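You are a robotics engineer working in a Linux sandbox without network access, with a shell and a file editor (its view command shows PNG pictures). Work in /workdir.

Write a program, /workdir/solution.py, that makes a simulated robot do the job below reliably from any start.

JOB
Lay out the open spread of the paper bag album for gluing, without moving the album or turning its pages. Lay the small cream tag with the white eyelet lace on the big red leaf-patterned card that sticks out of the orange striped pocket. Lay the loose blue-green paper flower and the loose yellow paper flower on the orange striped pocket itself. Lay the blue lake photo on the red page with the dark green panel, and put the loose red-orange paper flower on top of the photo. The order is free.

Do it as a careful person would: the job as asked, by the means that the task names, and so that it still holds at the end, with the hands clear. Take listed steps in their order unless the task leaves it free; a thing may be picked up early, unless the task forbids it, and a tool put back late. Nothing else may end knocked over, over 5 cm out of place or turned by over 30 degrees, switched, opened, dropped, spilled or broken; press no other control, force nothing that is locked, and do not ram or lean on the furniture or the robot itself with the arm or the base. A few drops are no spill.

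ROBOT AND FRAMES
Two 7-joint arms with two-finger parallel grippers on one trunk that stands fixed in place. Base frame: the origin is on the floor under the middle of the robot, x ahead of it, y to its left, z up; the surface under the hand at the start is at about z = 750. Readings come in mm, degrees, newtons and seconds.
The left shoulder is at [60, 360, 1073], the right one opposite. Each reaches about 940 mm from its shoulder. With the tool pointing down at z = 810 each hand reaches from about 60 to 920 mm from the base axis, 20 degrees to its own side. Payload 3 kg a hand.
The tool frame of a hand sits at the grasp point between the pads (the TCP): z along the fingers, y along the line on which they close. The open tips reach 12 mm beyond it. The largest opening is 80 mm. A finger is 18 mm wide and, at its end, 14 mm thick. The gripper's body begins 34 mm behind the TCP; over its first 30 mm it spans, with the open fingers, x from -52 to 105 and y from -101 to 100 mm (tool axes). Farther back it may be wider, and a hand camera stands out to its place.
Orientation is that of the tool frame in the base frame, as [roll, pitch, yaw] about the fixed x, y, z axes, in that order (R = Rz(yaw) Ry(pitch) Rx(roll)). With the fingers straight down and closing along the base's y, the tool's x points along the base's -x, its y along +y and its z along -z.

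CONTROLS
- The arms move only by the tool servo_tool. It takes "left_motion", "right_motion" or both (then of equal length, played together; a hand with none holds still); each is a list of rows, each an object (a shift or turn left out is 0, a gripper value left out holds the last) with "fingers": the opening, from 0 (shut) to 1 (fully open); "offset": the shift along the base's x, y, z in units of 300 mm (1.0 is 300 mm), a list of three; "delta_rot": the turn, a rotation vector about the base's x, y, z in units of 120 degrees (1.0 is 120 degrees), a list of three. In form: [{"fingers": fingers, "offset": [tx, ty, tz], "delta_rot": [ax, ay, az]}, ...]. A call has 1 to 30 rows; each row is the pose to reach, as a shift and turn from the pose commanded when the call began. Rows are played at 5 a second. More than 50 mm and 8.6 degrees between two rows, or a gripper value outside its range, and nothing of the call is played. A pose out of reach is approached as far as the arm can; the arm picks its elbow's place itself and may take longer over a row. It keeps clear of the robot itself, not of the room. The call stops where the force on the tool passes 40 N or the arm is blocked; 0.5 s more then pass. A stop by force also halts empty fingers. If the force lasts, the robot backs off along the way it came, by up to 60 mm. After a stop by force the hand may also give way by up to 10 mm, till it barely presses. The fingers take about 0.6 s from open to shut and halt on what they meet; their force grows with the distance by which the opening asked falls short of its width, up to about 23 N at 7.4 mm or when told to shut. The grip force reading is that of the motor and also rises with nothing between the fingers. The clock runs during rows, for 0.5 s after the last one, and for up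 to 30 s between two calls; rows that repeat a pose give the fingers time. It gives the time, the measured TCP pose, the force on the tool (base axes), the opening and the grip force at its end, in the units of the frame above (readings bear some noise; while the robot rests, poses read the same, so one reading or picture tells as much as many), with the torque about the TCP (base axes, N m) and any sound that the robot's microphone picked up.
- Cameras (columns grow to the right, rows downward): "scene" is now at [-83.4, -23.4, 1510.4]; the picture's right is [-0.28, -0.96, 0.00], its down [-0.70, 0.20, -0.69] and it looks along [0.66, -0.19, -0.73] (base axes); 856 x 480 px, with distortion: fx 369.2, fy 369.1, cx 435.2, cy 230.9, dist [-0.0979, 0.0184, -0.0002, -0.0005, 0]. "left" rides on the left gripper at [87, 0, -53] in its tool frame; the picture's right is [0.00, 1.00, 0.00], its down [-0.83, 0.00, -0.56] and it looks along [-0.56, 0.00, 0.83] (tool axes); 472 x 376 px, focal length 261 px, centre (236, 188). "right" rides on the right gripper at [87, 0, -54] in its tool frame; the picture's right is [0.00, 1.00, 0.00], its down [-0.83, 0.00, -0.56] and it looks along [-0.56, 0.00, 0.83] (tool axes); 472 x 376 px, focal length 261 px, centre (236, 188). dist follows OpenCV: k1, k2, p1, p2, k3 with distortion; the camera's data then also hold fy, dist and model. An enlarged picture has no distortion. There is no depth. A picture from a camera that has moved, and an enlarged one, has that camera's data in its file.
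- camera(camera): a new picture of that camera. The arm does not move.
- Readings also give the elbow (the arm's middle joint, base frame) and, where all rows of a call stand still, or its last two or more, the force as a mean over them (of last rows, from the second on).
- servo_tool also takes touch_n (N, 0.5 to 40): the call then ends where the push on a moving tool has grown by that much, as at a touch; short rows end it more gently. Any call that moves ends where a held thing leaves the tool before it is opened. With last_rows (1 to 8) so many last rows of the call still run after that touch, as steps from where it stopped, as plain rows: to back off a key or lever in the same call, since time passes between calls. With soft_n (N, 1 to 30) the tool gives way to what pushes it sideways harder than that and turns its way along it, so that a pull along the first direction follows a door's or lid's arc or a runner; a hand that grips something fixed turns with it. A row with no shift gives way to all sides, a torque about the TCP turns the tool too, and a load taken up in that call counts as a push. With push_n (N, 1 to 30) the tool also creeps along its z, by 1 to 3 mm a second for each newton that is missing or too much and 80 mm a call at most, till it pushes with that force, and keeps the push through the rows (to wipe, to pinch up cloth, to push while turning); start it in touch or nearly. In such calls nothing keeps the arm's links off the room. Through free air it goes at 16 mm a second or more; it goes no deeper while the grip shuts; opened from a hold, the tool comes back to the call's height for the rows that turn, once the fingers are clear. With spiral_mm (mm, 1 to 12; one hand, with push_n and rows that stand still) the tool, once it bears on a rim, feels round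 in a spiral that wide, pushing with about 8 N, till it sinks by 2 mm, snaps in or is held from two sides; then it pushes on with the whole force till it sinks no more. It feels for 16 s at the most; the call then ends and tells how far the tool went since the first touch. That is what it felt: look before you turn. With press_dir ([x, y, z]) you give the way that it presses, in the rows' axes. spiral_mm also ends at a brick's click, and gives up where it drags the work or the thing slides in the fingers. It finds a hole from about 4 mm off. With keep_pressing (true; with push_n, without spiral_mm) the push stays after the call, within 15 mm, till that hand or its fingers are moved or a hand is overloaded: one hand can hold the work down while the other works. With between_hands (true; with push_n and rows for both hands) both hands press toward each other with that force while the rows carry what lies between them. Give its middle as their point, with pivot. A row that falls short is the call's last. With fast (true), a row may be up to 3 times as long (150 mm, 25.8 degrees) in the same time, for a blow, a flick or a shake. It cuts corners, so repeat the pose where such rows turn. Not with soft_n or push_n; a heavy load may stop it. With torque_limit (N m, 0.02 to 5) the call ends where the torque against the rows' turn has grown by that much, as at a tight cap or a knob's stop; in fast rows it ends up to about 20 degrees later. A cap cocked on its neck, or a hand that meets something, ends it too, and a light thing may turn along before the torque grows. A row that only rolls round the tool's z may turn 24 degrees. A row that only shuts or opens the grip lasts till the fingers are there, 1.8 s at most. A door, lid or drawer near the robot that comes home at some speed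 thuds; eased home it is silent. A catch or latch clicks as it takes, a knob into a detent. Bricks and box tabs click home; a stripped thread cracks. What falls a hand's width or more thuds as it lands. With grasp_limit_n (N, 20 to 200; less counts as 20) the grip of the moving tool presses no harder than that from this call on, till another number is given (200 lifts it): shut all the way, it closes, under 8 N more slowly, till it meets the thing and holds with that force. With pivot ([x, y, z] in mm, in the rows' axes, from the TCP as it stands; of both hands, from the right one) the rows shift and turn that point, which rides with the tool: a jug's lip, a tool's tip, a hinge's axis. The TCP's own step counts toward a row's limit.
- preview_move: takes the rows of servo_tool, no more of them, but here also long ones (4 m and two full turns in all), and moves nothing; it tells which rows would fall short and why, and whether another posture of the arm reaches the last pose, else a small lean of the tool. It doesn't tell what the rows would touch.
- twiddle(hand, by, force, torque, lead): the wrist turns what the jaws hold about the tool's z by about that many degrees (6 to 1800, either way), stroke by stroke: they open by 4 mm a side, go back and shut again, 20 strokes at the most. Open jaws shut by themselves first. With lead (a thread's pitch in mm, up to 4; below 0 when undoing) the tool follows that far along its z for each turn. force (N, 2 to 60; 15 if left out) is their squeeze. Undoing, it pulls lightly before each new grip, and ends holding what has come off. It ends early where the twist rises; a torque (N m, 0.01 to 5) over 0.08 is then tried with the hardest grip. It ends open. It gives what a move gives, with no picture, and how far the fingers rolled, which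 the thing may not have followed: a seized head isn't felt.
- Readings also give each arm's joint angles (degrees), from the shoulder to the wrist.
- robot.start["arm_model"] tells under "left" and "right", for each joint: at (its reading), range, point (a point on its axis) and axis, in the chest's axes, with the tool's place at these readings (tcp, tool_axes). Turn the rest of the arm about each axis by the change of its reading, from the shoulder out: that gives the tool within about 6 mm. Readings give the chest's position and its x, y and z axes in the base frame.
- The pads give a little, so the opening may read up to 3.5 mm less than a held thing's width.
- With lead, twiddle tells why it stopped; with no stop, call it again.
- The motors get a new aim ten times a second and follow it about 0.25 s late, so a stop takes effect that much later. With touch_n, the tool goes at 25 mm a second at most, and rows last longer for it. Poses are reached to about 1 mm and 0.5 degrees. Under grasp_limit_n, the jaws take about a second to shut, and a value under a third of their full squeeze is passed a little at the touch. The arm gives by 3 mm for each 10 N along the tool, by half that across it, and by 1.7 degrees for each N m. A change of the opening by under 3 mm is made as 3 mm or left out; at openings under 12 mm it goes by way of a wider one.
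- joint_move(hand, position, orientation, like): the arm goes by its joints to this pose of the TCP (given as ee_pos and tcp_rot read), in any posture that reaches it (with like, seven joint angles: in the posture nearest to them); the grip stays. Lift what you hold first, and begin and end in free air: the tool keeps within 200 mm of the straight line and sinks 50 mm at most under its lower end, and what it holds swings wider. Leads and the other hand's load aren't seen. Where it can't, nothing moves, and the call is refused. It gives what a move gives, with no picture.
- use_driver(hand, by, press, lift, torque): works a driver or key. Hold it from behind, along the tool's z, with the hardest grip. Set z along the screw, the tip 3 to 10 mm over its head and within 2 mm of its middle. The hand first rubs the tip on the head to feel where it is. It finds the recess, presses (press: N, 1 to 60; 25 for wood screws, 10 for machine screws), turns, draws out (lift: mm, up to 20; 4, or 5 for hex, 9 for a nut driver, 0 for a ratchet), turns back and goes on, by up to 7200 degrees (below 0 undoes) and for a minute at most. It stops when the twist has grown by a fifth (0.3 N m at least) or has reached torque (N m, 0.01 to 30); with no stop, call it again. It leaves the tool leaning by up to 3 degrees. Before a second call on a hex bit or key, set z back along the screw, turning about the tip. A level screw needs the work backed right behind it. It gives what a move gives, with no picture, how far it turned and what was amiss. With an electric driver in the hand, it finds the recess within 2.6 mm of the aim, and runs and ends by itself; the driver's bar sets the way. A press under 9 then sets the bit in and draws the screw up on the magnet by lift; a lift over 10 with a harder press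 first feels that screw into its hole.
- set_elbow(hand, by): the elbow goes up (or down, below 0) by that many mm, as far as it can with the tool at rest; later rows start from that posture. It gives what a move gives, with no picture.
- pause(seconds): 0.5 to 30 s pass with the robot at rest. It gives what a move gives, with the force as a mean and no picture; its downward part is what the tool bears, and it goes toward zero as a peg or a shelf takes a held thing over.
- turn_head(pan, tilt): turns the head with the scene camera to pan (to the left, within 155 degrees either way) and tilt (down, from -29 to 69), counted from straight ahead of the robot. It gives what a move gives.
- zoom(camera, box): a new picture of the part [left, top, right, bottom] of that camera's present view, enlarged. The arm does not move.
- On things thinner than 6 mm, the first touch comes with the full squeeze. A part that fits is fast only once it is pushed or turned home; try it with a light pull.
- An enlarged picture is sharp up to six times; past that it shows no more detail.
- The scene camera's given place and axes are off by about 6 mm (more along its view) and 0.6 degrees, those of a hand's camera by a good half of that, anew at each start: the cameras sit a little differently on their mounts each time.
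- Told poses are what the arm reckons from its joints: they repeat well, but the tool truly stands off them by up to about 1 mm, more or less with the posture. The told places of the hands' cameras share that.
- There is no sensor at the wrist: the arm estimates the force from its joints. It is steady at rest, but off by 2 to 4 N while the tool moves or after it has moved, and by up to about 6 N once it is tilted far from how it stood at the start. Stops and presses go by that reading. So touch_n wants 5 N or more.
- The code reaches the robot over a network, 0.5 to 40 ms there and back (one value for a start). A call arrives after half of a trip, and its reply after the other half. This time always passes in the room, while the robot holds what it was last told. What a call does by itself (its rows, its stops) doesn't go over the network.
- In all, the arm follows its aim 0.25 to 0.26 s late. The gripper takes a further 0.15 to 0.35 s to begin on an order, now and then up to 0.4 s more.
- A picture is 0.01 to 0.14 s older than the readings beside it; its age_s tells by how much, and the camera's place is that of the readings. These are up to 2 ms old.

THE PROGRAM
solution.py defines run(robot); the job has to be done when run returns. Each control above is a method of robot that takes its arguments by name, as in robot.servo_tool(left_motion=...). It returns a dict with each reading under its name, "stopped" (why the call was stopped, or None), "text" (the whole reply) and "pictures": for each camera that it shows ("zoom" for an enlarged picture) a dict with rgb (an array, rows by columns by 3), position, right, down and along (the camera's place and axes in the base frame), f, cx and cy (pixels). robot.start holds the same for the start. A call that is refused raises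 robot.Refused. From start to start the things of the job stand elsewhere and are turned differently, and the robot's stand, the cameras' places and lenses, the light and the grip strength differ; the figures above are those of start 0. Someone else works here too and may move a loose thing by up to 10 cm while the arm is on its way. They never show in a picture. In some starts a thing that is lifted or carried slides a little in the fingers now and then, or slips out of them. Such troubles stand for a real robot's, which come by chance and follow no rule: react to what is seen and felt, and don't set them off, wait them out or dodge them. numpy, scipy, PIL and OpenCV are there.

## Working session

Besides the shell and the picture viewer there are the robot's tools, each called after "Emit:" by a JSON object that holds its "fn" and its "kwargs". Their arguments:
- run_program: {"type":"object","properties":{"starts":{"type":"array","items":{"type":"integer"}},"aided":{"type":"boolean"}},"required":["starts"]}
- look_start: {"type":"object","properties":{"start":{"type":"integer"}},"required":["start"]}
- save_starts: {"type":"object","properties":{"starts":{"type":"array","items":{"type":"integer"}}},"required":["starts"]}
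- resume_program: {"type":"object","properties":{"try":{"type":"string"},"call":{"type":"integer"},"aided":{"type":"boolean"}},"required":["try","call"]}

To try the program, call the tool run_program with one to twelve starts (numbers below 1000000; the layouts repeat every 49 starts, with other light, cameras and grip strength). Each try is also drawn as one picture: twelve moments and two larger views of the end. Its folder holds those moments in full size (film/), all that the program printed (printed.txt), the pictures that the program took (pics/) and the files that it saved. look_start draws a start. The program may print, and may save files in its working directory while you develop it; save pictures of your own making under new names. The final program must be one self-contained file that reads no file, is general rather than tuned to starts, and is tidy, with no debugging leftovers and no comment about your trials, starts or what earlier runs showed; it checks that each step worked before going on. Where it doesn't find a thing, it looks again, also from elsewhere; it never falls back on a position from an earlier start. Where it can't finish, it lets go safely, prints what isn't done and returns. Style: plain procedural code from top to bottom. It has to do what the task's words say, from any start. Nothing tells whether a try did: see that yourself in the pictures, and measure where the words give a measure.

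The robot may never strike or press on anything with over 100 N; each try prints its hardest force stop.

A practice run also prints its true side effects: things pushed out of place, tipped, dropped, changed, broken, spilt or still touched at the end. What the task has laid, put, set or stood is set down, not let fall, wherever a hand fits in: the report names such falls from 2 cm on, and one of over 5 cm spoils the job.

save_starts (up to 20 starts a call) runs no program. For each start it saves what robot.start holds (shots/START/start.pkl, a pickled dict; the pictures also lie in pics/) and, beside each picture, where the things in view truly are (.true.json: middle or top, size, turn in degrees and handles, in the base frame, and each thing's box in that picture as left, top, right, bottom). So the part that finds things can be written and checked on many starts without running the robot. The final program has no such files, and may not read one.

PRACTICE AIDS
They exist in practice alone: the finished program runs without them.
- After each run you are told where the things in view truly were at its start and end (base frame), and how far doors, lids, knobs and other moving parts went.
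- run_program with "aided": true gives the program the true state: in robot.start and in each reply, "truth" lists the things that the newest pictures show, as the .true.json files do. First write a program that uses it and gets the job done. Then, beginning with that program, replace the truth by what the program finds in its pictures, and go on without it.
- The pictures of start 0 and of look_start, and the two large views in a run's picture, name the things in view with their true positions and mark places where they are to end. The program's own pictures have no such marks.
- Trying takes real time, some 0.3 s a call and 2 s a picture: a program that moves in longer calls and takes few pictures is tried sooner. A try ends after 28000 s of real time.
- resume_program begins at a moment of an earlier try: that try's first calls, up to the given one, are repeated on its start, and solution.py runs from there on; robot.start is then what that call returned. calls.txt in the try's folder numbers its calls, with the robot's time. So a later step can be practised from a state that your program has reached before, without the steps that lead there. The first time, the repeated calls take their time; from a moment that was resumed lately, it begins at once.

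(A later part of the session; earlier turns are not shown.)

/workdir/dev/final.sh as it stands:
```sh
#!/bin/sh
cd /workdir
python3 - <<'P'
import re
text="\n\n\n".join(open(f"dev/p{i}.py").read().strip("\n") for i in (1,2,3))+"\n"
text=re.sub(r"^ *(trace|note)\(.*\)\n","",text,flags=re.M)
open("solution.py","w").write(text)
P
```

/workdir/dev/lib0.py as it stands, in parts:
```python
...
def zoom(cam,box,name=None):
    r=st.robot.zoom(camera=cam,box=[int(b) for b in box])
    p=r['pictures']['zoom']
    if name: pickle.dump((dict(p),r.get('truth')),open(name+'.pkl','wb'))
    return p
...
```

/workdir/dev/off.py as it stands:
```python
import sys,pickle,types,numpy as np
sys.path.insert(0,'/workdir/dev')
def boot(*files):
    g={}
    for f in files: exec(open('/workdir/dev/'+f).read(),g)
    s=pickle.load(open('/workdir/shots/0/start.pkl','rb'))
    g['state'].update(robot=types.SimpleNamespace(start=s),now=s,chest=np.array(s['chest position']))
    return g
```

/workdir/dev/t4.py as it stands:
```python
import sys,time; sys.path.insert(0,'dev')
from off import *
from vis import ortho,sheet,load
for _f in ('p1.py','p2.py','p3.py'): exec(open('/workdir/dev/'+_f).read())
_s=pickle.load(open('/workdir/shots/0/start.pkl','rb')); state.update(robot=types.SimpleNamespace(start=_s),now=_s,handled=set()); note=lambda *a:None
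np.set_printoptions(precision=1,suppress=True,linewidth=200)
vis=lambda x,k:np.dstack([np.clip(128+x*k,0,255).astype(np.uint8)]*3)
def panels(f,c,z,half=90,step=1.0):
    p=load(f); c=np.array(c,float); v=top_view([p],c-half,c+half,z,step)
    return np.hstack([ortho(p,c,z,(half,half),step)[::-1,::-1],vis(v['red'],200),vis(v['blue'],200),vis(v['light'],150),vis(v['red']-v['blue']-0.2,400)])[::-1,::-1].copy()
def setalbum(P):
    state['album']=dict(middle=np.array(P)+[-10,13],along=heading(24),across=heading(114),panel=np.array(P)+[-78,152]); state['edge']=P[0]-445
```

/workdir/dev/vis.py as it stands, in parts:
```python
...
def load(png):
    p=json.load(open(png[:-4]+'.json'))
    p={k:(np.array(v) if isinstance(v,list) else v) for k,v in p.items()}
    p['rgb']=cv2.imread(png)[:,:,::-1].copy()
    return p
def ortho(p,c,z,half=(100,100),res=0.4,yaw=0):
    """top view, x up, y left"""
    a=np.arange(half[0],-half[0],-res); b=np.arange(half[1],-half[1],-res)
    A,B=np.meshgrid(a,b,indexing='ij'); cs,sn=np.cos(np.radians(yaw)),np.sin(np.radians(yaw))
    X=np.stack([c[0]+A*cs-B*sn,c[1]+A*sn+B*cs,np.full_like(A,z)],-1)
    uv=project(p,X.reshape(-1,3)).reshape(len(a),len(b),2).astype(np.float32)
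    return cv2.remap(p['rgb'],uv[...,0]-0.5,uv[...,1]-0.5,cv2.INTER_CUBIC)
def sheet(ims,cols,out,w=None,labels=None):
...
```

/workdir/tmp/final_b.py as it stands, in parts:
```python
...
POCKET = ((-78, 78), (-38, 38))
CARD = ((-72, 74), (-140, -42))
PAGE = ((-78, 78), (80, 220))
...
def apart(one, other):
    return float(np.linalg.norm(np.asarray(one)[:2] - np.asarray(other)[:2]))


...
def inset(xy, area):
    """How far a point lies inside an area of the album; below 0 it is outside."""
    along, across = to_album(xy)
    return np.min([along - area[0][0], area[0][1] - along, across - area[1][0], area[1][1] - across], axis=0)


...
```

Emit:
{"fn": "run_program", "kwargs": {"starts": [39], "aided": true}}

```text
start 39: the program ran to its end; ended at 292 s after 179 calls; force stops 0; side effects: none; picture: runs/038_start39/film.png
truly, at the start (base frame, mm): paper flower middle [554.0, 45.0, 752.0], turned 138.0 degrees; striped album page middle [760.0, -33.0, 782.0], turned to -0.0 degrees (shut 0.0, open 180.0); lace tag middle [543.0, -427.0, 751.0], turned -139.0 degrees; floral pull-out card middle [804.0, -112.0, 784.0], turned -66.0 degrees; old lake photo middle [424.0, 308.0, 750.0], turned 125.0 degrees; red album page middle [694.0, 113.0, 766.0], turned to 180.5 degrees (shut 0.0, open 180.0); paper flower middle [410.0, -86.0, 752.0], turned 59.0 degrees; paper flower middle [488.0, 87.0, 752.0], turned -97.0 degrees; chipboard card middle [645.0, 345.0, 750.0], turned -87.0 degrees; album tie middle [693.0, 231.0, 752.0]; album tie middle [712.0, 223.0, 752.0]; journal card middle [685.0, 129.0, 766.0], turned 114.0 degrees; chipboard card middle [740.0, 350.0, 750.0], turned -94.0 degrees; chipboard tag middle [635.0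, 480.0, 750.0], turned -2.0 degrees; album cover middle [692.0, 113.0, 756.0], turned to 180.5 degrees (shut 0.0, open 180.0); album tie middle [709.0, -157.0, 753.0]
truly, at the end (base frame, mm): paper flower middle [778.0, -12.0, 790.0], turned 138.0 degrees; striped album page middle [760.0, -33.0, 782.0], turned to -0.0 degrees (shut 0.0, open 180.0); lace tag middle [797.0, -100.0, 787.0], turned -161.0 degrees; floral pull-out card middle [804.0, -111.0, 784.0], turned -66.0 degrees; old lake photo middle [692.0, 112.0, 769.0], turned 113.0 degrees; red album page middle [694.0, 113.0, 766.0], turned to 180.5 degrees (shut 0.0, open 180.0); paper flower middle [735.0, -30.0, 790.0], turned 47.0 degrees; paper flower middle [694.0, 111.0, 772.0], turned -111.0 degrees; colored pencil middle [435.0, 734.0, 753.0], turned -117.0 degrees; rubber stamp middle [625.0, -475.0, 764.0], turned -84.0 degrees; embosser crank middle [647.0, -740.0, 867.0], turned to 0.0 degrees (shut 0.0, open 1800.0); torn blotted tag middle [628.0, 615.0, 750.0], turned -76.0 degrees; chipboard tag middle [635.0, 480.0, 750.0], turned -2.0 degrees; colored pencil middle [448.0, 801.0, 753.0], turned -103.0 degrees; rubber stamp middle [685.0, -472.0, 764.0], turned -95.0 degrees; colored pencil middle [456.0, 844.0, 753.0], turned -97.0 degrees
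truly, parts that move: striped album page turns from 0 (shut) to 180 (open) degrees: -0 at the start, -0 to -0 on the way, -0 at the end; red album page turns from 0 (shut) to 180 (open) degrees: 180.5 at the start, 180.5 to 180.5 on the way, 180.5 at the end; album cover turns from 0 (shut) to 180 (open) degrees: 180.5 at the start, 179.9 to 180.5 on the way, 180.5 at the end; embosser crank turns from 0 (shut) to 1800 (open) degrees: 0 at the start, 0 to 0 on the way, 0 at the end; olive album page turns from 0 (shut) to 180 (open) degrees: -0 at the start, -0 to -0 on the way, -0 at the end; brown album page turns from 0 (shut) to 180 (open) degrees: -0 at the start, -0 to -0 on the way, -0 at the end; embosser pressure plate turns from 0 (shut) to 105 (open) degrees: -0 at the start, -0 to -0 on the way, -0 at the end; embosser bed slides from 0 (shut) to 188 (open) mm: 0 at the start, 0 to 0 on the way, 0 at the end
All five things lie in their places.
```

```bash
cd /workdir; cat > solution.py <<'EOF'
def run(robot):
    print({k: v for k, v in robot.start.items() if k in ("clock", "stopped") or k.endswith(("ee_pos", "ft_force", "gripper_width"))})
    raise RuntimeError("probe only")
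EOF
```

```text
(no output)
```

Emit:
{"fn": "resume_program", "kwargs": {"try": "037_start39", "call": 54}}

```text
start 39: the program crashed; ended at 90 s after 0 calls; force stops 0; side effects: none; picture: runs/039_start39/film.png
truly, at the start (base frame, mm): paper flower middle [554.0, 45.0, 752.0], turned 138.0 degrees; striped album page middle [760.0, -33.0, 782.0], turned to -0.0 degrees (shut 0.0, open 180.0); lace tag middle [543.0, -427.0, 751.0], turned -139.0 degrees; floral pull-out card middle [804.0, -112.0, 784.0], turned -66.0 degrees; old lake photo middle [424.0, 308.0, 750.0], turned 125.0 degrees; red album page middle [694.0, 113.0, 766.0], turned to 180.5 degrees (shut 0.0, open 180.0); paper flower middle [410.0, -86.0, 752.0], turned 59.0 degrees; paper flower middle [488.0, 87.0, 752.0], turned -97.0 degrees; chipboard card middle [645.0, 345.0, 750.0], turned -87.0 degrees; album tie middle [693.0, 231.0, 752.0]; album tie middle [712.0, 223.0, 752.0]; journal card middle [685.0, 129.0, 766.0], turned 114.0 degrees; chipboard card middle [740.0, 350.0, 750.0], turned -94.0 degrees; chipboard tag middle [635.0, 480.0, 750.0], turned -2.0 degrees; album cover middle [692.0, 113.0, 756.0], turned to 180.5 degrees (shut 0.0, open 180.0); album tie middle [709.0, -157.0, 753.0]
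truly, at the end (base frame, mm): paper flower middle [779.0, -12.0, 790.0], turned 169.0 degrees; striped album page middle [760.0, -33.0, 782.0], turned to -0.0 degrees (shut 0.0, open 180.0); lace tag middle [787.0, -98.0, 786.0], turned -153.0 degrees; floral pull-out card middle [804.0, -112.0, 784.0], turned -66.0 degrees; old lake photo middle [424.0, 308.0, 750.0], turned 125.0 degrees; red album page middle [694.0, 113.0, 766.0], turned to 180.5 degrees (shut 0.0, open 180.0); paper flower middle [410.0, -86.0, 752.0], turned 59.0 degrees; paper flower middle [488.0, 87.0, 752.0], turned -97.0 degrees; olive album page middle [757.0, -33.0, 773.0], turned to -0.0 degrees (shut 0.0, open 180.0); brown album page middle [758.0, -33.0, 764.0], turned to -0.0 degrees (shut 0.0, open 180.0); paper bag album middle [756.0, -30.0, 767.0], turned -66.0 degrees; eyelet lace middle [738.0, -116.0, 795.0], its own corners [[753.0, -103.0, 796.0], [726.0, -97.0, 805.0], [720.0, -125.0, 815.0], [762.0, -127.0, 799.0]], 37% lying open; album cover middle [692.0, 113.0, 756.0], turned to 180.5 degrees (shut 0.0, open 180.0); journal card middle [685.0, 129.0, 766.0], turned 114.0 degrees; album tie middle [709.0, -157.0, 753.0]; grid craft mat middle [759.0, -179.0, 751.0], turned -90.0 degrees
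truly, parts that move: striped album page turns from 0 (shut) to 180 (open) degrees: -0 at the start, -0 to -0 on the way, -0 at the end; red album page turns from 0 (shut) to 180 (open) degrees: 180.5 at the start, 180.5 to 180.5 on the way, 180.5 at the end; album cover turns from 0 (shut) to 180 (open) degrees: 180.5 at the start, 180.5 to 180.5 on the way, 180.5 at the end; embosser crank turns from 0 (shut) to 1800 (open) degrees: 0 at the start, 0 to 0 on the way, 0 at the end; olive album page turns from 0 (shut) to 180 (open) degrees: -0 at the start, -0 to -0 on the way, -0 at the end; brown album page turns from 0 (shut) to 180 (open) degrees: -0 at the start, -0 to -0 on the way, -0 at the end; embosser pressure plate turns from 0 (shut) to 105 (open) degrees: -0 at the start, -0 to -0 on the way, -0 at the end; embosser bed slides from 0 (shut) to 188 (open) mm: 0 at the start, 0 to 0 on the way, 0 at the end
{'stopped': None, 'clock': 89.8, 'left_ee_pos': [778.5, -12.0, 802.9], 'left_ft_force': [2.2, -0.1, 2.3], 'left_gripper_width': 46.2, 'right_ee_pos': [400.1, -539.9, 1020.0], 'right_ft_force': [-1.7, -0.6, -1.9], 'right_gripper_width': 39.9}
Traceback (most recent call last):
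  File "solution.py", line 3, in run
    raise RuntimeError("probe only")
RuntimeError: probe only
```

Emit:
{"fn": "resume_program", "kwargs": {"try": "037_start39", "call": 132}}

```text
start 39: the program crashed; ended at 222 s after 0 calls; force stops 0; side effects: old photo is still touched; picture: runs/040_start39/film.png
truly, at the start (base frame, mm): paper flower middle [554.0, 45.0, 752.0], turned 138.0 degrees; striped album page middle [760.0, -33.0, 782.0], turned to -0.0 degrees (shut 0.0, open 180.0); lace tag middle [543.0, -427.0, 751.0], turned -139.0 degrees; floral pull-out card middle [804.0, -112.0, 784.0], turned -66.0 degrees; old lake photo middle [424.0, 308.0, 750.0], turned 125.0 degrees; red album page middle [694.0, 113.0, 766.0], turned to 180.5 degrees (shut 0.0, open 180.0); paper flower middle [410.0, -86.0, 752.0], turned 59.0 degrees; paper flower middle [488.0, 87.0, 752.0], turned -97.0 degrees; chipboard card middle [645.0, 345.0, 750.0], turned -87.0 degrees; album tie middle [693.0, 231.0, 752.0]; album tie middle [712.0, 223.0, 752.0]; journal card middle [685.0, 129.0, 766.0], turned 114.0 degrees; chipboard card middle [740.0, 350.0, 750.0], turned -94.0 degrees; chipboard tag middle [635.0, 480.0, 750.0], turned -2.0 degrees; album cover middle [692.0, 113.0, 756.0], turned to 180.5 degrees (shut 0.0, open 180.0); album tie middle [709.0, -157.0, 753.0]
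truly, at the end (base frame, mm): paper flower middle [779.0, -12.0, 790.0], turned 169.0 degrees; striped album page middle [760.0, -33.0, 782.0], turned to -0.0 degrees (shut 0.0, open 180.0); lace tag middle [787.0, -98.0, 786.0], turned -153.0 degrees; floral pull-out card middle [804.0, -112.0, 784.0], turned -66.0 degrees; old lake photo middle [470.0, 51.0, 821.0], turned -179.0 degrees; red album page middle [694.0, 113.0, 766.0], turned to 180.5 degrees (shut 0.0, open 180.0); paper flower middle [735.0, -30.0, 790.0], turned 47.0 degrees; paper flower middle [450.0, -109.0, 752.0], turned -116.0 degrees; olive album page middle [757.0, -33.0, 773.0], turned to -0.0 degrees (shut 0.0, open 180.0); paper bag album middle [756.0, -30.0, 767.0], turned -66.0 degrees; brown album page middle [758.0, -33.0, 764.0], turned to -0.0 degrees (shut 0.0, open 180.0); eyelet lace middle [738.0, -116.0, 795.0], its own corners [[753.0, -103.0, 796.0], [726.0, -97.0, 805.0], [720.0, -125.0, 815.0], [762.0, -127.0, 799.0]], 37% lying open; rubber stamp middle [625.0, -475.0, 764.0], turned -84.0 degrees; album tie middle [709.0, -157.0, 753.0]; embosser crank middle [647.0, -740.0, 867.0], turned to 0.0 degrees (shut 0.0, open 1800.0); chipboard card middle [645.0, 345.0, 750.0], turned -87.0 degrees
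truly, parts that move: striped album page turns from 0 (shut) to 180 (open) degrees: -0 at the start, -0 to -0 on the way, -0 at the end; red album page turns from 0 (shut) to 180 (open) degrees: 180.5 at the start, 180.5 to 180.5 on the way, 180.5 at the end; album cover turns from 0 (shut) to 180 (open) degrees: 180.5 at the start, 180.5 to 180.5 on the way, 180.5 at the end; olive album page turns from 0 (shut) to 180 (open) degrees: -0 at the start, -0 to -0 on the way, -0 at the end; brown album page turns from 0 (shut) to 180 (open) degrees: -0 at the start, -0 to -0 on the way, -0 at the end; embosser crank turns from 0 (shut) to 1800 (open) degrees: 0 at the start, 0 to 0 on the way, 0 at the end; embosser pressure plate turns from 0 (shut) to 105 (open) degrees: -0 at the start, -0 to -0 on the way, -0 at the end
{'stopped': None, 'clock': 222.4, 'left_ee_pos': [452.8, 49.7, 862.4], 'left_ft_force': [2.5, -0.8, 0.3], 'left_gripper_width': 0.4, 'right_ee_pos': [400.1, -539.5, 1019.8], 'right_ft_force': [-1.9, -0.1, 0.8], 'right_gripper_width': 45.8}
Traceback (most recent call last):
  File "solution.py", line 3, in run
    raise RuntimeError("probe only")
RuntimeError: probe only
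```

Emit:
{"fn": "resume_program", "kwargs": {"try": "037_start39", "call": 158}}

```text
start 39: the program crashed; ended at 272 s after 0 calls; force stops 1, the hardest at 40 N; side effects: none; picture: runs/041_start39/film.png
truly, at the start (base frame, mm): paper flower middle [554.0, 45.0, 752.0], turned 138.0 degrees; striped album page middle [760.0, -33.0, 782.0], turned to -0.0 degrees (shut 0.0, open 180.0); lace tag middle [543.0, -427.0, 751.0], turned -139.0 degrees; floral pull-out card middle [804.0, -112.0, 784.0], turned -66.0 degrees; old lake photo middle [424.0, 308.0, 750.0], turned 125.0 degrees; red album page middle [694.0, 113.0, 766.0], turned to 180.5 degrees (shut 0.0, open 180.0); paper flower middle [410.0, -86.0, 752.0], turned 59.0 degrees; paper flower middle [488.0, 87.0, 752.0], turned -97.0 degrees; chipboard card middle [645.0, 345.0, 750.0], turned -87.0 degrees; album tie middle [693.0, 231.0, 752.0]; album tie middle [712.0, 223.0, 752.0]; journal card middle [685.0, 129.0, 766.0], turned 114.0 degrees; chipboard card middle [740.0, 350.0, 750.0], turned -94.0 degrees; chipboard tag middle [635.0, 480.0, 750.0], turned -2.0 degrees; album cover middle [692.0, 113.0, 756.0], turned to 180.5 degrees (shut 0.0, open 180.0); album tie middle [709.0, -157.0, 753.0]
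truly, at the end (base frame, mm): striped album page middle [760.0, -33.0, 782.0], turned to -0.0 degrees (shut 0.0, open 180.0); lace tag middle [786.0, -96.0, 786.0], turned -156.0 degrees; floral pull-out card middle [804.0, -111.0, 784.0], turned -66.0 degrees; old lake photo middle [691.0, 112.0, 769.0], turned 113.0 degrees; red album page middle [694.0, 113.0, 766.0], turned to 180.5 degrees (shut 0.0, open 180.0); paper flower middle [735.0, -29.0, 790.0], turned 47.0 degrees; paper flower middle [694.0, 113.0, 772.0], turned -107.0 degrees; journal card middle [685.0, 129.0, 766.0], turned 114.0 degrees; album cover middle [692.0, 113.0, 756.0], turned to 180.5 degrees (shut 0.0, open 180.0); album tie middle [712.0, 223.0, 752.0]; album tie middle [693.0, 231.0, 752.0]; paper bag album middle [756.0, -30.0, 767.0], turned -66.0 degrees; olive album page middle [757.0, -33.0, 773.0], turned to -0.0 degrees (shut 0.0, open 180.0); brown album page middle [758.0, -33.0, 764.0], turned to -0.0 degrees (shut 0.0, open 180.0); eyelet lace middle [735.0, -113.0, 795.0], its own corners [[752.0, -98.0, 796.0], [722.0, -95.0, 805.0], [719.0, -123.0, 815.0], [760.0, -123.0, 799.0]], 37% lying open; chipboard card middle [645.0, 345.0, 750.0], turned -87.0 degrees
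truly, parts that move: striped album page turns from 0 (shut) to 180 (open) degrees: -0 at the start, -0 to -0 on the way, -0 at the end; red album page turns from 0 (shut) to 180 (open) degrees: 180.5 at the start, 180.5 to 180.5 on the way, 180.5 at the end; album cover turns from 0 (shut) to 180 (open) degrees: 180.5 at the start, 180.5 to 180.5 on the way, 180.5 at the end; olive album page turns from 0 (shut) to 180 (open) degrees: -0 at the start, -0 to -0 on the way, -0 at the end; brown album page turns from 0 (shut) to 180 (open) degrees: -0 at the start, -0 to -0 on the way, -0 at the end; embosser crank turns from 0 (shut) to 1800 (open) degrees: 0 at the start, 0 to 0 on the way, 0 at the end
{'stopped': None, 'clock': 272.0, 'left_ee_pos': [399.8, 539.8, 1020.1], 'left_ft_force': [2.7, 1.3, 1.4], 'left_gripper_width': 80.0, 'right_ee_pos': [694.4, 113.1, 783.0], 'right_ft_force': [-0.9, 1.3, 0.5], 'right_gripper_width': 46.4}
Traceback (most recent call last):
  File "solution.py", line 3, in run
    raise RuntimeError("probe only")
RuntimeError: probe only
```

Emit:
{"fn": "resume_program", "kwargs": {"try": "037_start39", "call": 151}}

```text
start 39: the program crashed; ended at 261 s after 0 calls; force stops 1, the hardest at 40 N; side effects: none; picture: runs/042_start39/film.png
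truly, at the start (base frame, mm): paper flower middle [554.0, 45.0, 752.0], turned 138.0 degrees; striped album page middle [760.0, -33.0, 782.0], turned to -0.0 degrees (shut 0.0, open 180.0); lace tag middle [543.0, -427.0, 751.0], turned -139.0 degrees; floral pull-out card middle [804.0, -112.0, 784.0], turned -66.0 degrees; old lake photo middle [424.0, 308.0, 750.0], turned 125.0 degrees; red album page middle [694.0, 113.0, 766.0], turned to 180.5 degrees (shut 0.0, open 180.0); paper flower middle [410.0, -86.0, 752.0], turned 59.0 degrees; paper flower middle [488.0, 87.0, 752.0], turned -97.0 degrees; chipboard card middle [645.0, 345.0, 750.0], turned -87.0 degrees; album tie middle [693.0, 231.0, 752.0]; album tie middle [712.0, 223.0, 752.0]; journal card middle [685.0, 129.0, 766.0], turned 114.0 degrees; chipboard card middle [740.0, 350.0, 750.0], turned -94.0 degrees; chipboard tag middle [635.0, 480.0, 750.0], turned -2.0 degrees; album cover middle [692.0, 113.0, 756.0], turned to 180.5 degrees (shut 0.0, open 180.0); album tie middle [709.0, -157.0, 753.0]
truly, at the end (base frame, mm): paper flower middle [779.0, -12.0, 790.0], turned 169.0 degrees; striped album page middle [760.0, -33.0, 782.0], turned to -0.0 degrees (shut 0.0, open 180.0); lace tag middle [786.0, -96.0, 786.0], turned -156.0 degrees; floral pull-out card middle [804.0, -111.0, 784.0], turned -66.0 degrees; old lake photo middle [691.0, 112.0, 769.0], turned 113.0 degrees; red album page middle [694.0, 113.0, 766.0], turned to 180.5 degrees (shut 0.0, open 180.0); paper flower middle [735.0, -29.0, 790.0], turned 47.0 degrees; paper flower middle [450.0, -109.0, 752.0], turned -116.0 degrees; album tie middle [709.0, -157.0, 753.0]; eyelet lace middle [735.0, -113.0, 795.0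], its own corners [[752.0, -98.0, 796.0], [722.0, -95.0, 805.0], [719.0, -123.0, 815.0], [760.0, -123.0, 799.0]], 37% lying open; album tie middle [728.0, -180.0, 753.0]; paper bag album middle [756.0, -30.0, 767.0], turned -66.0 degrees; olive album page middle [757.0, -33.0, 773.0], turned to -0.0 degrees (shut 0.0, open 180.0); grid craft mat middle [759.0, -179.0, 751.0], turned -90.0 degrees; brown album page middle [758.0, -33.0, 764.0], turned to -0.0 degrees (shut 0.0, open 180.0); album cover middle [692.0, 113.0, 756.0], turned to 180.5 degrees (shut 0.0, open 180.0)
truly, parts that move: striped album page turns from 0 (shut) to 180 (open) degrees: -0 at the start, -0 to -0 on the way, -0 at the end; red album page turns from 0 (shut) to 180 (open) degrees: 180.5 at the start, 180.5 to 180.5 on the way, 180.5 at the end; album cover turns from 0 (shut) to 180 (open) degrees: 180.5 at the start, 180.5 to 180.5 on the way, 180.5 at the end; olive album page turns from 0 (shut) to 180 (open) degrees: -0 at the start, -0 to -0 on the way, -0 at the end; brown album page turns from 0 (shut) to 180 (open) degrees: -0 at the start, -0 to -0 on the way, -0 at the end; embosser crank turns from 0 (shut) to 1800 (open) degrees: 0 at the start, 0 to 0 on the way, 0 at the end
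{'stopped': 'stopped in row 18 (right hand): the force on the tool passed its limit at 40 N (the readings are from after the stop); the commanded pose is now the measured one', 'clock': 260.8, 'left_ee_pos': [399.8, 539.8, 1020.1], 'left_ft_force': [2.0, 0.7, 1.9], 'left_gripper_width': 80.0, 'right_ee_pos': [450.9, -108.8, 761.9], 'right_ft_force': [-2.0, 0.6, 3.0], 'right_gripper_width': 51.7}
Traceback (most recent call last):
  File "solution.py", line 3, in run
    raise RuntimeError("probe only")
RuntimeError: probe only
```

```bash
cd /workdir; sh dev/final.sh; cmp solution.py tmp/final_b.py && echo same
```

```text
same
```

Emit:
{"fn": "run_program", "kwargs": {"starts": [40,41,42,43,44]}}

```text
start 40: the program ran to its end; ended at 395 s after 239 calls; force stops 0; side effects: none; picture: runs/043_start40/film.png
truly, at the start (base frame, mm): paper flower middle [626.0, -70.0, 752.0], turned -74.0 degrees; striped album page middle [860.0, -83.0, 782.0], turned to -0.0 degrees (shut 0.0, open 180.0); lace tag middle [579.0, -427.0, 751.0], turned 91.0 degrees; floral pull-out card middle [904.0, -161.0, 784.0], turned -66.0 degrees; old lake photo middle [593.0, 196.0, 750.0], turned 51.0 degrees; red album page middle [794.0, 63.0, 766.0], turned to 180.5 degrees (shut 0.0, open 180.0); paper flower middle [460.0, -104.0, 752.0], turned -67.0 degrees; paper flower middle [547.0, -185.0, 752.0], turned -14.0 degrees; eyelet lace middle [577.0, -373.0, 754.0], its own corners [[591.0, -400.0, 759.0], [593.0, -349.0, 754.0], [564.0, -345.0, 755.0], [561.0, -401.0, 757.0]], 72% lying open; rubber stamp middle [725.0, -525.0, 764.0], turned -84.0 degrees; journal card middle [785.0, 80.0, 766.0], turned 114.0 degrees; album cover middle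 [792.0, 63.0, 756.0], turned to 180.5 degrees (shut 0.0, open 180.0); album tie middle [793.0, 181.0, 752.0]; rubber stamp middle [785.0, -522.0, 764.0], turned -95.0 degrees; chipboard card middle [745.0, 295.0, 750.0], turned -87.0 degrees; album tie middle [812.0, 174.0, 752.0]
truly, at the end (base frame, mm): paper flower middle [870.0, -66.0, 790.0], turned -82.0 degrees; striped album page middle [860.0, -83.0, 782.0], turned to -0.0 degrees (shut 0.0, open 180.0); lace tag middle [884.0, -155.0, 786.0], turned -169.0 degrees; floral pull-out card middle [904.0, -161.0, 784.0], turned -66.0 degrees; old lake photo middle [791.0, 49.0, 769.0], turned -67.0 degrees; red album page middle [794.0, 63.0, 766.0], turned to 180.5 degrees (shut 0.0, open 180.0); paper flower middle [823.0, -86.0, 790.0], turned -86.0 degrees; paper flower middle [793.0, 50.0, 772.0], turned 32.0 degrees; colored pencil middle [535.0, 684.0, 753.0], turned -117.0 degrees; colored pencil middle [548.0, 751.0, 753.0], turned -103.0 degrees; colored pencil middle [555.0, 795.0, 753.0], turned -97.0 degrees; rubber stamp middle [725.0, -525.0, 764.0], turned -84.0 degrees; torn blotted tag middle [728.0, 565.0, 750.0], turned -76.0 degrees; chipboard tag middle [735.0, 430.0, 750.0], turned -2.0 degrees
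truly, parts that move: striped album page turns from 0 (shut) to 180 (open) degrees: -0 at the start, -0 to -0 on the way, -0 at the end; red album page turns from 0 (shut) to 180 (open) degrees: 180.5 at the start, 180.5 to 180.5 on the way, 180.5 at the end; album cover turns from 0 (shut) to 180 (open) degrees: 180.5 at the start, 180.5 to 180.5 on the way, 180.5 at the end; olive album page turns from 0 (shut) to 180 (open) degrees: -0 at the start, -0 to -0 on the way, -0 at the end; brown album page turns from 0 (shut) to 180 (open) degrees: -0 at the start, -0 to -0 on the way, -0 at the end
photo: it slipped out of the fingers
photo: it slipped out of the fingers
All five things lie in their places.

start 41: the program ran to its end; ended at 262 s after 146 calls; force stops 0; side effects: none; picture: runs/043_start41/film.png
truly, at the start (base frame, mm): paper flower middle [411.0, 209.0, 752.0], turned 157.0 degrees; striped album page middle [810.0, -33.0, 782.0], turned to -0.0 degrees (shut 0.0, open 180.0); lace tag middle [477.0, -323.0, 751.0], turned -49.0 degrees; floral pull-out card middle [854.0, -112.0, 784.0], turned -66.0 degrees; old lake photo middle [518.0, 422.0, 750.0], turned 107.0 degrees; red album page middle [744.0, 113.0, 766.0], turned to 180.5 degrees (shut 0.0, open 180.0); paper flower middle [507.0, -224.0, 752.0], turned 151.0 degrees; paper flower middle [559.0, 35.0, 752.0], turned -177.0 degrees; chipboard card middle [695.0, 345.0, 750.0], turned -87.0 degrees; album tie middle [759.0, -157.0, 753.0]; album tie middle [743.0, 231.0, 752.0]; album tie middle [778.0, -180.0, 753.0]; eyelet lace middle [514.0, -363.0, 754.0], its own corners [[486.0, -352.0, 759.0], [517.0, -392.0, 754.0], [542.0, -376.0, 755.0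], [508.0, -331.0, 757.0]], 72% lying open; album tie middle [762.0, 223.0, 752.0]; journal card middle [735.0, 129.0, 766.0], turned 114.0 degrees; album cover middle [742.0, 113.0, 756.0], turned to 180.5 degrees (shut 0.0, open 180.0)
truly, at the end (base frame, mm): paper flower middle [826.0, -12.0, 790.0], turned 123.0 degrees; striped album page middle [810.0, -33.0, 782.0], turned to -0.0 degrees (shut 0.0, open 180.0); lace tag middle [840.0, -102.0, 786.0], turned -169.0 degrees; floral pull-out card middle [854.0, -112.0, 784.0], turned -66.0 degrees; old lake photo middle [740.0, 109.0, 769.0], turned 113.0 degrees; red album page middle [744.0, 113.0, 766.0], turned to 180.5 degrees (shut 0.0, open 180.0); paper flower middle [778.0, -32.0, 790.0], turned 159.0 degrees; paper flower middle [740.0, 110.0, 772.0], turned -145.0 degrees; colored pencil middle [485.0, 734.0, 753.0], turned -117.0 degrees; rubber stamp middle [675.0, -475.0, 764.0], turned -84.0 degrees; colored pencil middle [498.0, 801.0, 753.0], turned -103.0 degrees; embosser crank middle [697.0, -740.0, 867.0], turned to 0.0 degrees (shut 0.0, open 1800.0); torn blotted tag middle [678.0, 615.0, 750.0], turned -76.0 degrees; chipboard tag middle [685.0, 480.0, 750.0], turned -2.0 degrees; chipboard offcut middle [492.0, -848.0, 752.0], turned -42.0 degrees; colored pencil middle [506.0, 844.0, 753.0], turned -97.0 degrees
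truly, parts that move: striped album page turns from 0 (shut) to 180 (open) degrees: -0 at the start, -0 to -0 on the way, -0 at the end; red album page turns from 0 (shut) to 180 (open) degrees: 180.5 at the start, 180.5 to 180.5 on the way, 180.5 at the end; album cover turns from 0 (shut) to 180 (open) degrees: 180.5 at the start, 180.3 to 180.5 on the way, 180.5 at the end; olive album page turns from 0 (shut) to 180 (open) degrees: -0 at the start, -0 to -0 on the way, -0 at the end; brown album page turns from 0 (shut) to 180 (open) degrees: -0 at the start, -0 to -0 on the way, -0 at the end; embosser crank turns from 0 (shut) to 1800 (open) degrees: 0 at the start, 0 to 0 on the way, 0 at the end
All five things lie in their places.

start 42: the program ran to its end; ended at 252 s after 147 calls; force stops 0; side effects: none; picture: runs/043_start42/film.png
truly, at the start (base frame, mm): paper flower middle [626.0, 199.0, 752.0], turned 29.0 degrees; striped album page middle [810.0, -33.0, 782.0], turned to -0.0 degrees (shut 0.0, open 180.0); lace tag middle [438.0, -238.0, 751.0], turned 144.0 degrees; floral pull-out card middle [854.0, -111.0, 784.0], turned -66.0 degrees; old lake photo middle [428.0, 32.0, 750.0], turned 92.0 degrees; red album page middle [744.0, 113.0, 766.0], turned to 180.5 degrees (shut 0.0, open 180.0); paper flower middle [571.0, -182.0, 752.0], turned -19.0 degrees; paper flower middle [534.0, -252.0, 752.0], turned -103.0 degrees; album tie middle [743.0, 231.0, 752.0]; journal card middle [735.0, 130.0, 766.0], turned 114.0 degrees; chipboard card middle [695.0, 345.0, 750.0], turned -87.0 degrees; album tie middle [762.0, 224.0, 752.0]; album cover middle [742.0, 113.0, 756.0], turned to 180.5 degrees (shut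 0.0, open 180.0); rubber stamp middle [675.0, -475.0, 764.0], turned -84.0 degrees; album tie middle [759.0, -157.0, 753.0]; album tie middle [778.0, -180.0, 753.0]
truly, at the end (base frame, mm): paper flower middle [827.0, -11.0, 790.0], turned 59.0 degrees; striped album page middle [810.0, -33.0, 782.0], turned to -0.0 degrees (shut 0.0, open 180.0); lace tag middle [843.0, -100.0, 786.0], turned -171.0 degrees; floral pull-out card middle [854.0, -111.0, 784.0], turned -66.0 degrees; old lake photo middle [735.0, 110.0, 769.0], turned 113.0 degrees; red album page middle [744.0, 113.0, 766.0], turned to 180.5 degrees (shut 0.0, open 180.0); paper flower middle [780.0, -31.0, 790.0], turned -13.0 degrees; paper flower middle [735.0, 109.0, 772.0], turned -52.0 degrees; colored pencil middle [485.0, 734.0, 753.0], turned -117.0 degrees; rubber stamp middle [675.0, -475.0, 764.0], turned -84.0 degrees; colored pencil middle [498.0, 801.0, 753.0], turned -103.0 degrees; embosser crank middle [698.0, -740.0, 867.0], turned to 0.0 degrees (shut 0.0, open 1800.0); torn blotted tag middle [678.0, 615.0, 750.0], turned -76.0 degrees; chipboard tag middle [685.0, 480.0, 750.0], turned -2.0 degrees; chipboard offcut middle [492.0, -848.0, 752.0], turned -42.0 degrees; colored pencil middle [505.0, 845.0, 753.0], turned -97.0 degrees
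truly, parts that move: striped album page turns from 0 (shut) to 180 (open) degrees: -0 at the start, -0 to -0 on the way, -0 at the end; red album page turns from 0 (shut) to 180 (open) degrees: 180.5 at the start, 180.5 to 180.5 on the way, 180.5 at the end; album cover turns from 0 (shut) to 180 (open) degrees: 180.5 at the start, 179.6 to 180.5 on the way, 180.5 at the end; embosser crank turns from 0 (shut) to 1800 (open) degrees: 0 at the start, 0 to 0 on the way, 0 at the end; olive album page turns from 0 (shut) to 180 (open) degrees: -0 at the start, -0 to -0 on the way, -0 at the end; brown album page turns from 0 (shut) to 180 (open) degrees: -0 at the start, -0 to -0 on the way, -0 at the end
All five things lie in their places.

start 43: the program ran to its end; ended at 266 s after 154 calls; force stops 1, the hardest at 40 N; side effects: none; picture: runs/043_start43/film.png
truly, at the start (base frame, mm): paper flower middle [476.0, -125.0, 752.0], turned 162.0 degrees; striped album page middle [810.0, -83.0, 782.0], turned to -0.0 degrees (shut 0.0, open 180.0); lace tag middle [393.0, -148.0, 751.0], turned 93.0 degrees; floral pull-out card middle [854.0, -162.0, 784.0], turned -66.0 degrees; old lake photo middle [484.0, 135.0, 750.0], turned -25.0 degrees; red album page middle [744.0, 63.0, 766.0], turned to 180.5 degrees (shut 0.0, open 180.0); paper flower middle [531.0, -412.0, 752.0], turned 87.0 degrees; paper flower middle [594.0, 130.0, 752.0], turned 23.0 degrees; chipboard card middle [695.0, 295.0, 750.0], turned -87.0 degrees; album tie middle [743.0, 181.0, 752.0]; album tie middle [762.0, 173.0, 752.0]; journal card middle [735.0, 79.0, 766.0], turned 114.0 degrees; chipboard card middle [790.0, 300.0, 750.0], turned -94.0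 degrees; album cover middle [742.0, 63.0, 756.0], turned to 180.5 degrees (shut 0.0, open 180.0); eyelet lace middle [389.0, -95.0, 754.0], its own corners [[404.0, -120.0, 759.0], [404.0, -70.0, 754.0], [375.0, -67.0, 755.0], [374.0, -123.0, 757.0]], 71% lying open; chipboard tag middle [685.0, 430.0, 750.0], turned -2.0 degrees
truly, at the end (base frame, mm): paper flower middle [821.0, -63.0, 790.0], turned 155.0 degrees; striped album page middle [810.0, -83.0, 782.0], turned to -0.0 degrees (shut 0.0, open 180.0); lace tag middle [837.0, -155.0, 785.0], turned -174.0 degrees; floral pull-out card middle [854.0, -161.0, 784.0], turned -66.0 degrees; old lake photo middle [741.0, 54.0, 769.0], turned -68.0 degrees; red album page middle [744.0, 63.0, 766.0], turned to 180.5 degrees (shut 0.0, open 180.0); paper flower middle [772.0, -84.0, 790.0], turned 115.0 degrees; paper flower middle [739.0, 51.0, 772.0], turned 46.0 degrees; colored pencil middle [485.0, 684.0, 753.0], turned -117.0 degrees; colored pencil middle [498.0, 751.0, 753.0], turned -103.0 degrees; rubber stamp middle [675.0, -525.0, 764.0], turned -84.0 degrees; colored pencil middle [506.0, 794.0, 753.0], turned -97.0 degrees; torn blotted tag middle [678.0, 565.0, 750.0], turned -76.0 degrees; chipboard tag middle [685.0, 430.0, 750.0], turned -2.0 degrees; embosser crank middle [697.0, -790.0, 867.0], turned to 0.0 degrees (shut 0.0, open 1800.0); rubber stamp middle [735.0, -522.0, 764.0], turned -95.0 degrees
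truly, parts that move: striped album page turns from 0 (shut) to 180 (open) degrees: -0 at the start, -0 to -0 on the way, -0 at the end; red album page turns from 0 (shut) to 180 (open) degrees: 180.5 at the start, 180.5 to 180.5 on the way, 180.5 at the end; album cover turns from 0 (shut) to 180 (open) degrees: 180.5 at the start, 180.3 to 180.5 on the way, 180.5 at the end; embosser crank turns from 0 (shut) to 1800 (open) degrees: 0 at the start, 0 to 0 on the way, 0 at the end; olive album page turns from 0 (shut) to 180 (open) degrees: -0 at the start, -0 to -0 on the way, -0 at the end; brown album page turns from 0 (shut) to 180 (open) degrees: -0 at the start, -0 to -0 on the way, -0 at the end
All five things lie in their places.

start 44: the program ran to its end; ended at 267 s after 150 calls; force stops 0; side effects: none; picture: runs/043_start44/film.png
truly, at the start (base frame, mm): paper flower middle [561.0, 25.0, 752.0], turned 78.0 degrees; striped album page middle [860.0, -33.0, 782.0], turned to -0.0 degrees (shut 0.0, open 180.0); lace tag middle [557.0, -124.0, 751.0], turned 3.0 degrees; floral pull-out card middle [904.0, -111.0, 784.0], turned -66.0 degrees; old lake photo middle [640.0, 336.0, 750.0], turned -92.0 degrees; red album page middle [794.0, 113.0, 766.0], turned to 180.5 degrees (shut 0.0, open 180.0); paper flower middle [468.0, -11.0, 752.0], turned -170.0 degrees; paper flower middle [678.0, 185.0, 752.0], turned 27.0 degrees; eyelet lace middle [611.0, -119.0, 754.0], its own corners [[585.0, -134.0, 759.0], [636.0, -134.0, 754.0], [638.0, -104.0, 755.0], [582.0, -104.0, 757.0]], 72% lying open; chipboard card middle [745.0, 345.0, 750.0], turned -87.0 degrees; album tie middle [809.0, -157.0, 753.0]; album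 tie middle [793.0, 231.0, 752.0]; album tie middle [828.0, -180.0, 753.0]; chipboard tag middle [735.0, 480.0, 750.0], turned -2.0 degrees; rubber stamp middle [725.0, -475.0, 764.0], turned -84.0 degrees; journal card middle [785.0, 130.0, 766.0], turned 114.0 degrees
truly, at the end (base frame, mm): paper flower middle [847.0, -21.0, 790.0], turned 63.0 degrees; striped album page middle [860.0, -33.0, 782.0], turned to -0.0 degrees (shut 0.0, open 180.0); lace tag middle [870.0, -103.0, 786.0], turned -160.0 degrees; floral pull-out card middle [904.0, -111.0, 784.0], turned -66.0 degrees; old lake photo middle [787.0, 110.0, 769.0], turned 113.0 degrees; red album page middle [794.0, 113.0, 766.0], turned to 180.5 degrees (shut 0.0, open 180.0); paper flower middle [798.0, -43.0, 790.0], turned 172.0 degrees; paper flower middle [785.0, 111.0, 772.0], turned 57.0 degrees; colored pencil middle [535.0, 734.0, 753.0], turned -117.0 degrees; colored pencil middle [548.0, 801.0, 753.0], turned -103.0 degrees; rubber stamp middle [725.0, -475.0, 764.0], turned -84.0 degrees; embosser crank middle [748.0, -740.0, 867.0], turned to 0.0 degrees (shut 0.0, open 1800.0); torn blotted tag middle [728.0, 615.0, 750.0], turned -76.0 degrees; chipboard offcut middle [542.0, -848.0, 752.0], turned -42.0 degrees; chipboard offcut middle [540.0, -850.0, 750.0], turned -78.0 degrees; colored pencil middle [555.0, 845.0, 753.0], turned -97.0 degrees
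truly, parts that move: striped album page turns from 0 (shut) to 180 (open) degrees: -0 at the start, -0 to -0 on the way, -0 at the end; red album page turns from 0 (shut) to 180 (open) degrees: 180.5 at the start, 180.5 to 180.5 on the way, 180.5 at the end; embosser crank turns from 0 (shut) to 1800 (open) degrees: 0 at the start, 0 to 0 on the way, 0 at the end; album cover turns from 0 (shut) to 180 (open) degrees: 180.5 at the start, 179.4 to 180.5 on the way, 180.5 at the end; olive album page turns from 0 (shut) to 180 (open) degrees: -0 at the start, -0 to -0 on the way, -0 at the end; brown album page turns from 0 (shut) to 180 (open) degrees: -0 at the start, -0 to -0 on the way, -0 at the end
All five things lie in their places.
```

```bash
cd /workdir; cat > tmp/end.py <<'EOF'
exec(open('/workdir/dev/t4.py').read())
import glob
E={35:((860,17),(871,-64),(862,53),(801,5),(787,161),(787,161)),36:((810,-33),(839,-101),(826,-15),(777,-35),(740,108),(740,107)),
37:((810,-33),(836,-98),(825,-12),(780,-31),(734,107),(733,108)),38:((860,-33),(878,-120),(849,-24),(800,-44),(786,109),(787,110)),
39:((760,-33),(786,-96),(779,-12),(735,-29),(691,112),(694,113)),40:((860,-83),(884,-155),(870,-66),(823,-86),(791,49),(793,50)),
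41:((810,-33),(840,-102),(826,-12),(778,-32),(740,109),(740,110)),42:((810,-33),(843,-100),(827,-11),(780,-31),(735,110),(735,109)),
43:((810,-83),(837,-155),(821,-63),(772,-84),(741,54),(739,51)),44:((860,-33),(870,-103),(847,-21),(798,-43),(787,110),(785,111))}
ims=[]
for s,(P,t,b,y,ph,r) in E.items():
    setalbum(P)
    print(s,'inset tag %.0f blue %.0f yellow %.0f photo %.0f | flowers apart %.0f, red off photo middle %.0f'%(inset(t,CARD),inset(b,POCKET),inset(y,POCKET),inset(ph,PAGE),apart(b,y),apart(r,ph)))
    f=sorted(glob.glob(f'runs/0[34][37]_start{s}/pics/*zoom.png'))[-1]
    ims.append(ortho(load(f),np.array(P)+[-15.,35],780,(170,250),1.0).copy())
sheet(ims,3,'tmp/s.png',1400)
EOF
python3 tmp/end.py
```

```text
35 inset tag 46 blue 22 yellow 23 photo 65 | flowers apart 78, red off photo middle 0
36 inset tag 48 blue 32 yellow 34 photo 61 | flowers apart 53, red off photo middle 1
37 inset tag 44 blue 35 yellow 36 photo 63 | flowers apart 49, red off photo middle 1
38 inset tag 37 blue 35 yellow 23 photo 64 | flowers apart 53, red off photo middle 1
39 inset tag 42 blue 34 yellow 36 photo 65 | flowers apart 47, red off photo middle 3
40 inset tag 49 blue 34 yellow 34 photo 53 | flowers apart 51, red off photo middle 2
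41 inset tag 49 blue 35 yellow 36 photo 62 | flowers apart 52, red off photo middle 1
42 inset tag 49 blue 35 yellow 36 photo 65 | flowers apart 51, red off photo middle 1
43 inset tag 47 blue 36 yellow 37 photo 57 | flowers apart 53, red off photo middle 4
44 inset tag 42 blue 38 yellow 21 photo 64 | flowers apart 54, red off photo middle 2
```

View /workdir/tmp/s.png

```text
read_image /workdir/tmp/s.png failed: ret.returncode=1, ret.stderr=b'convert: the picture is 4200x3808 pixels; each side may be at most 4096\n'
```

```bash
cd /workdir; python3 -c "
from PIL import Image
i=Image.open('tmp/s.png'); i.resize((1400,int(1400*i.height/i.width)),Image.LANCZOS).save('tmp/s2.png')"; cmp solution.py tmp/final_b.py && echo same; grep -n "#" solution.py | grep -v "# ---" | cut -c1-150; tail -45 solution.py
```

```text
same
19:# The album's surfaces: their heights, and their extents along and across the spine from the pocket's middle.
29:# The corners of the part of the table that is searched for the album.
32:# Where along the table's edge the left hand takes the photo, and how far inside the edge its middle stays.
35:# How far from the tag's middle its lace is pinched, and how far the fingertips reach over the photo's faces.
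572:    # Dark places are grainy, and would seem to change.
608:    # The card's pale print can pass for the tag or its lace.
821:        # The camera sees little of what lies behind the fingers, so they stand over the rear part of the tag.
996:    # With the elbow out to the side, the wrist stays bent all the way to the page.
998:    # The photo clears the album even if it has slid to the very fingertips.
        state["now"] = state["robot"].pause(seconds=1)
        if name in (TAG, PHOTO) or holds(hand, name):
            now = hand_pose(hand)
            with suppress(Trouble):
                servo(hand, track(hand, [np.r_[now[:2], TABLE + TIP, now[3:]]], 2.0, 2.0), touch_n=5)
        set_fingers(hand, 50)
    for hand in SIDE:
        with suppress(Trouble):
            rise(hand, 900)


def run(robot):
    state.clear()
    state.update({"robot": robot, "now": robot.start, "handled": set(), "fell": set(),
                  "camera error": dict.fromkeys(SIDE, np.zeros(3))})
    undone, tries, failures = list(ORDER), dict.fromkeys(ORDER, 0), dict.fromkeys(ORDER, 0)
    try:
        learn_the_place()
        for hand in SIDE:
            true_up(hand, state["first finds"])
        true_up_album()
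        while True:
            things = survey()
            undone = [name for name in ORDER if not in_place(name, things) or name in state["fell"] - {PHOTO}]
            due = [name for name in undone
                   if name in things and tries[name] < 10 and (name != RED or PHOTO not in undone)]
            if not due:
                break
            name = min(due, key=lambda name: failures[name] // 2)
            tries[name] += 1
            try:
                if name == PHOTO:
                    place_photo(things)
                else:
                    place(name, things)
            except (Trouble, robot.Refused) as trouble:
                print("%s: %s" % (name, trouble))
                failures[name] += 1
                let_go()
        park("left")
        park("right")
    except (Trouble, robot.Refused) as trouble:
        print("Stopped: %s" % trouble)
        let_go()
    print("Not done: " + ", ".join(undone) if undone else "All five things lie in their places.")
```

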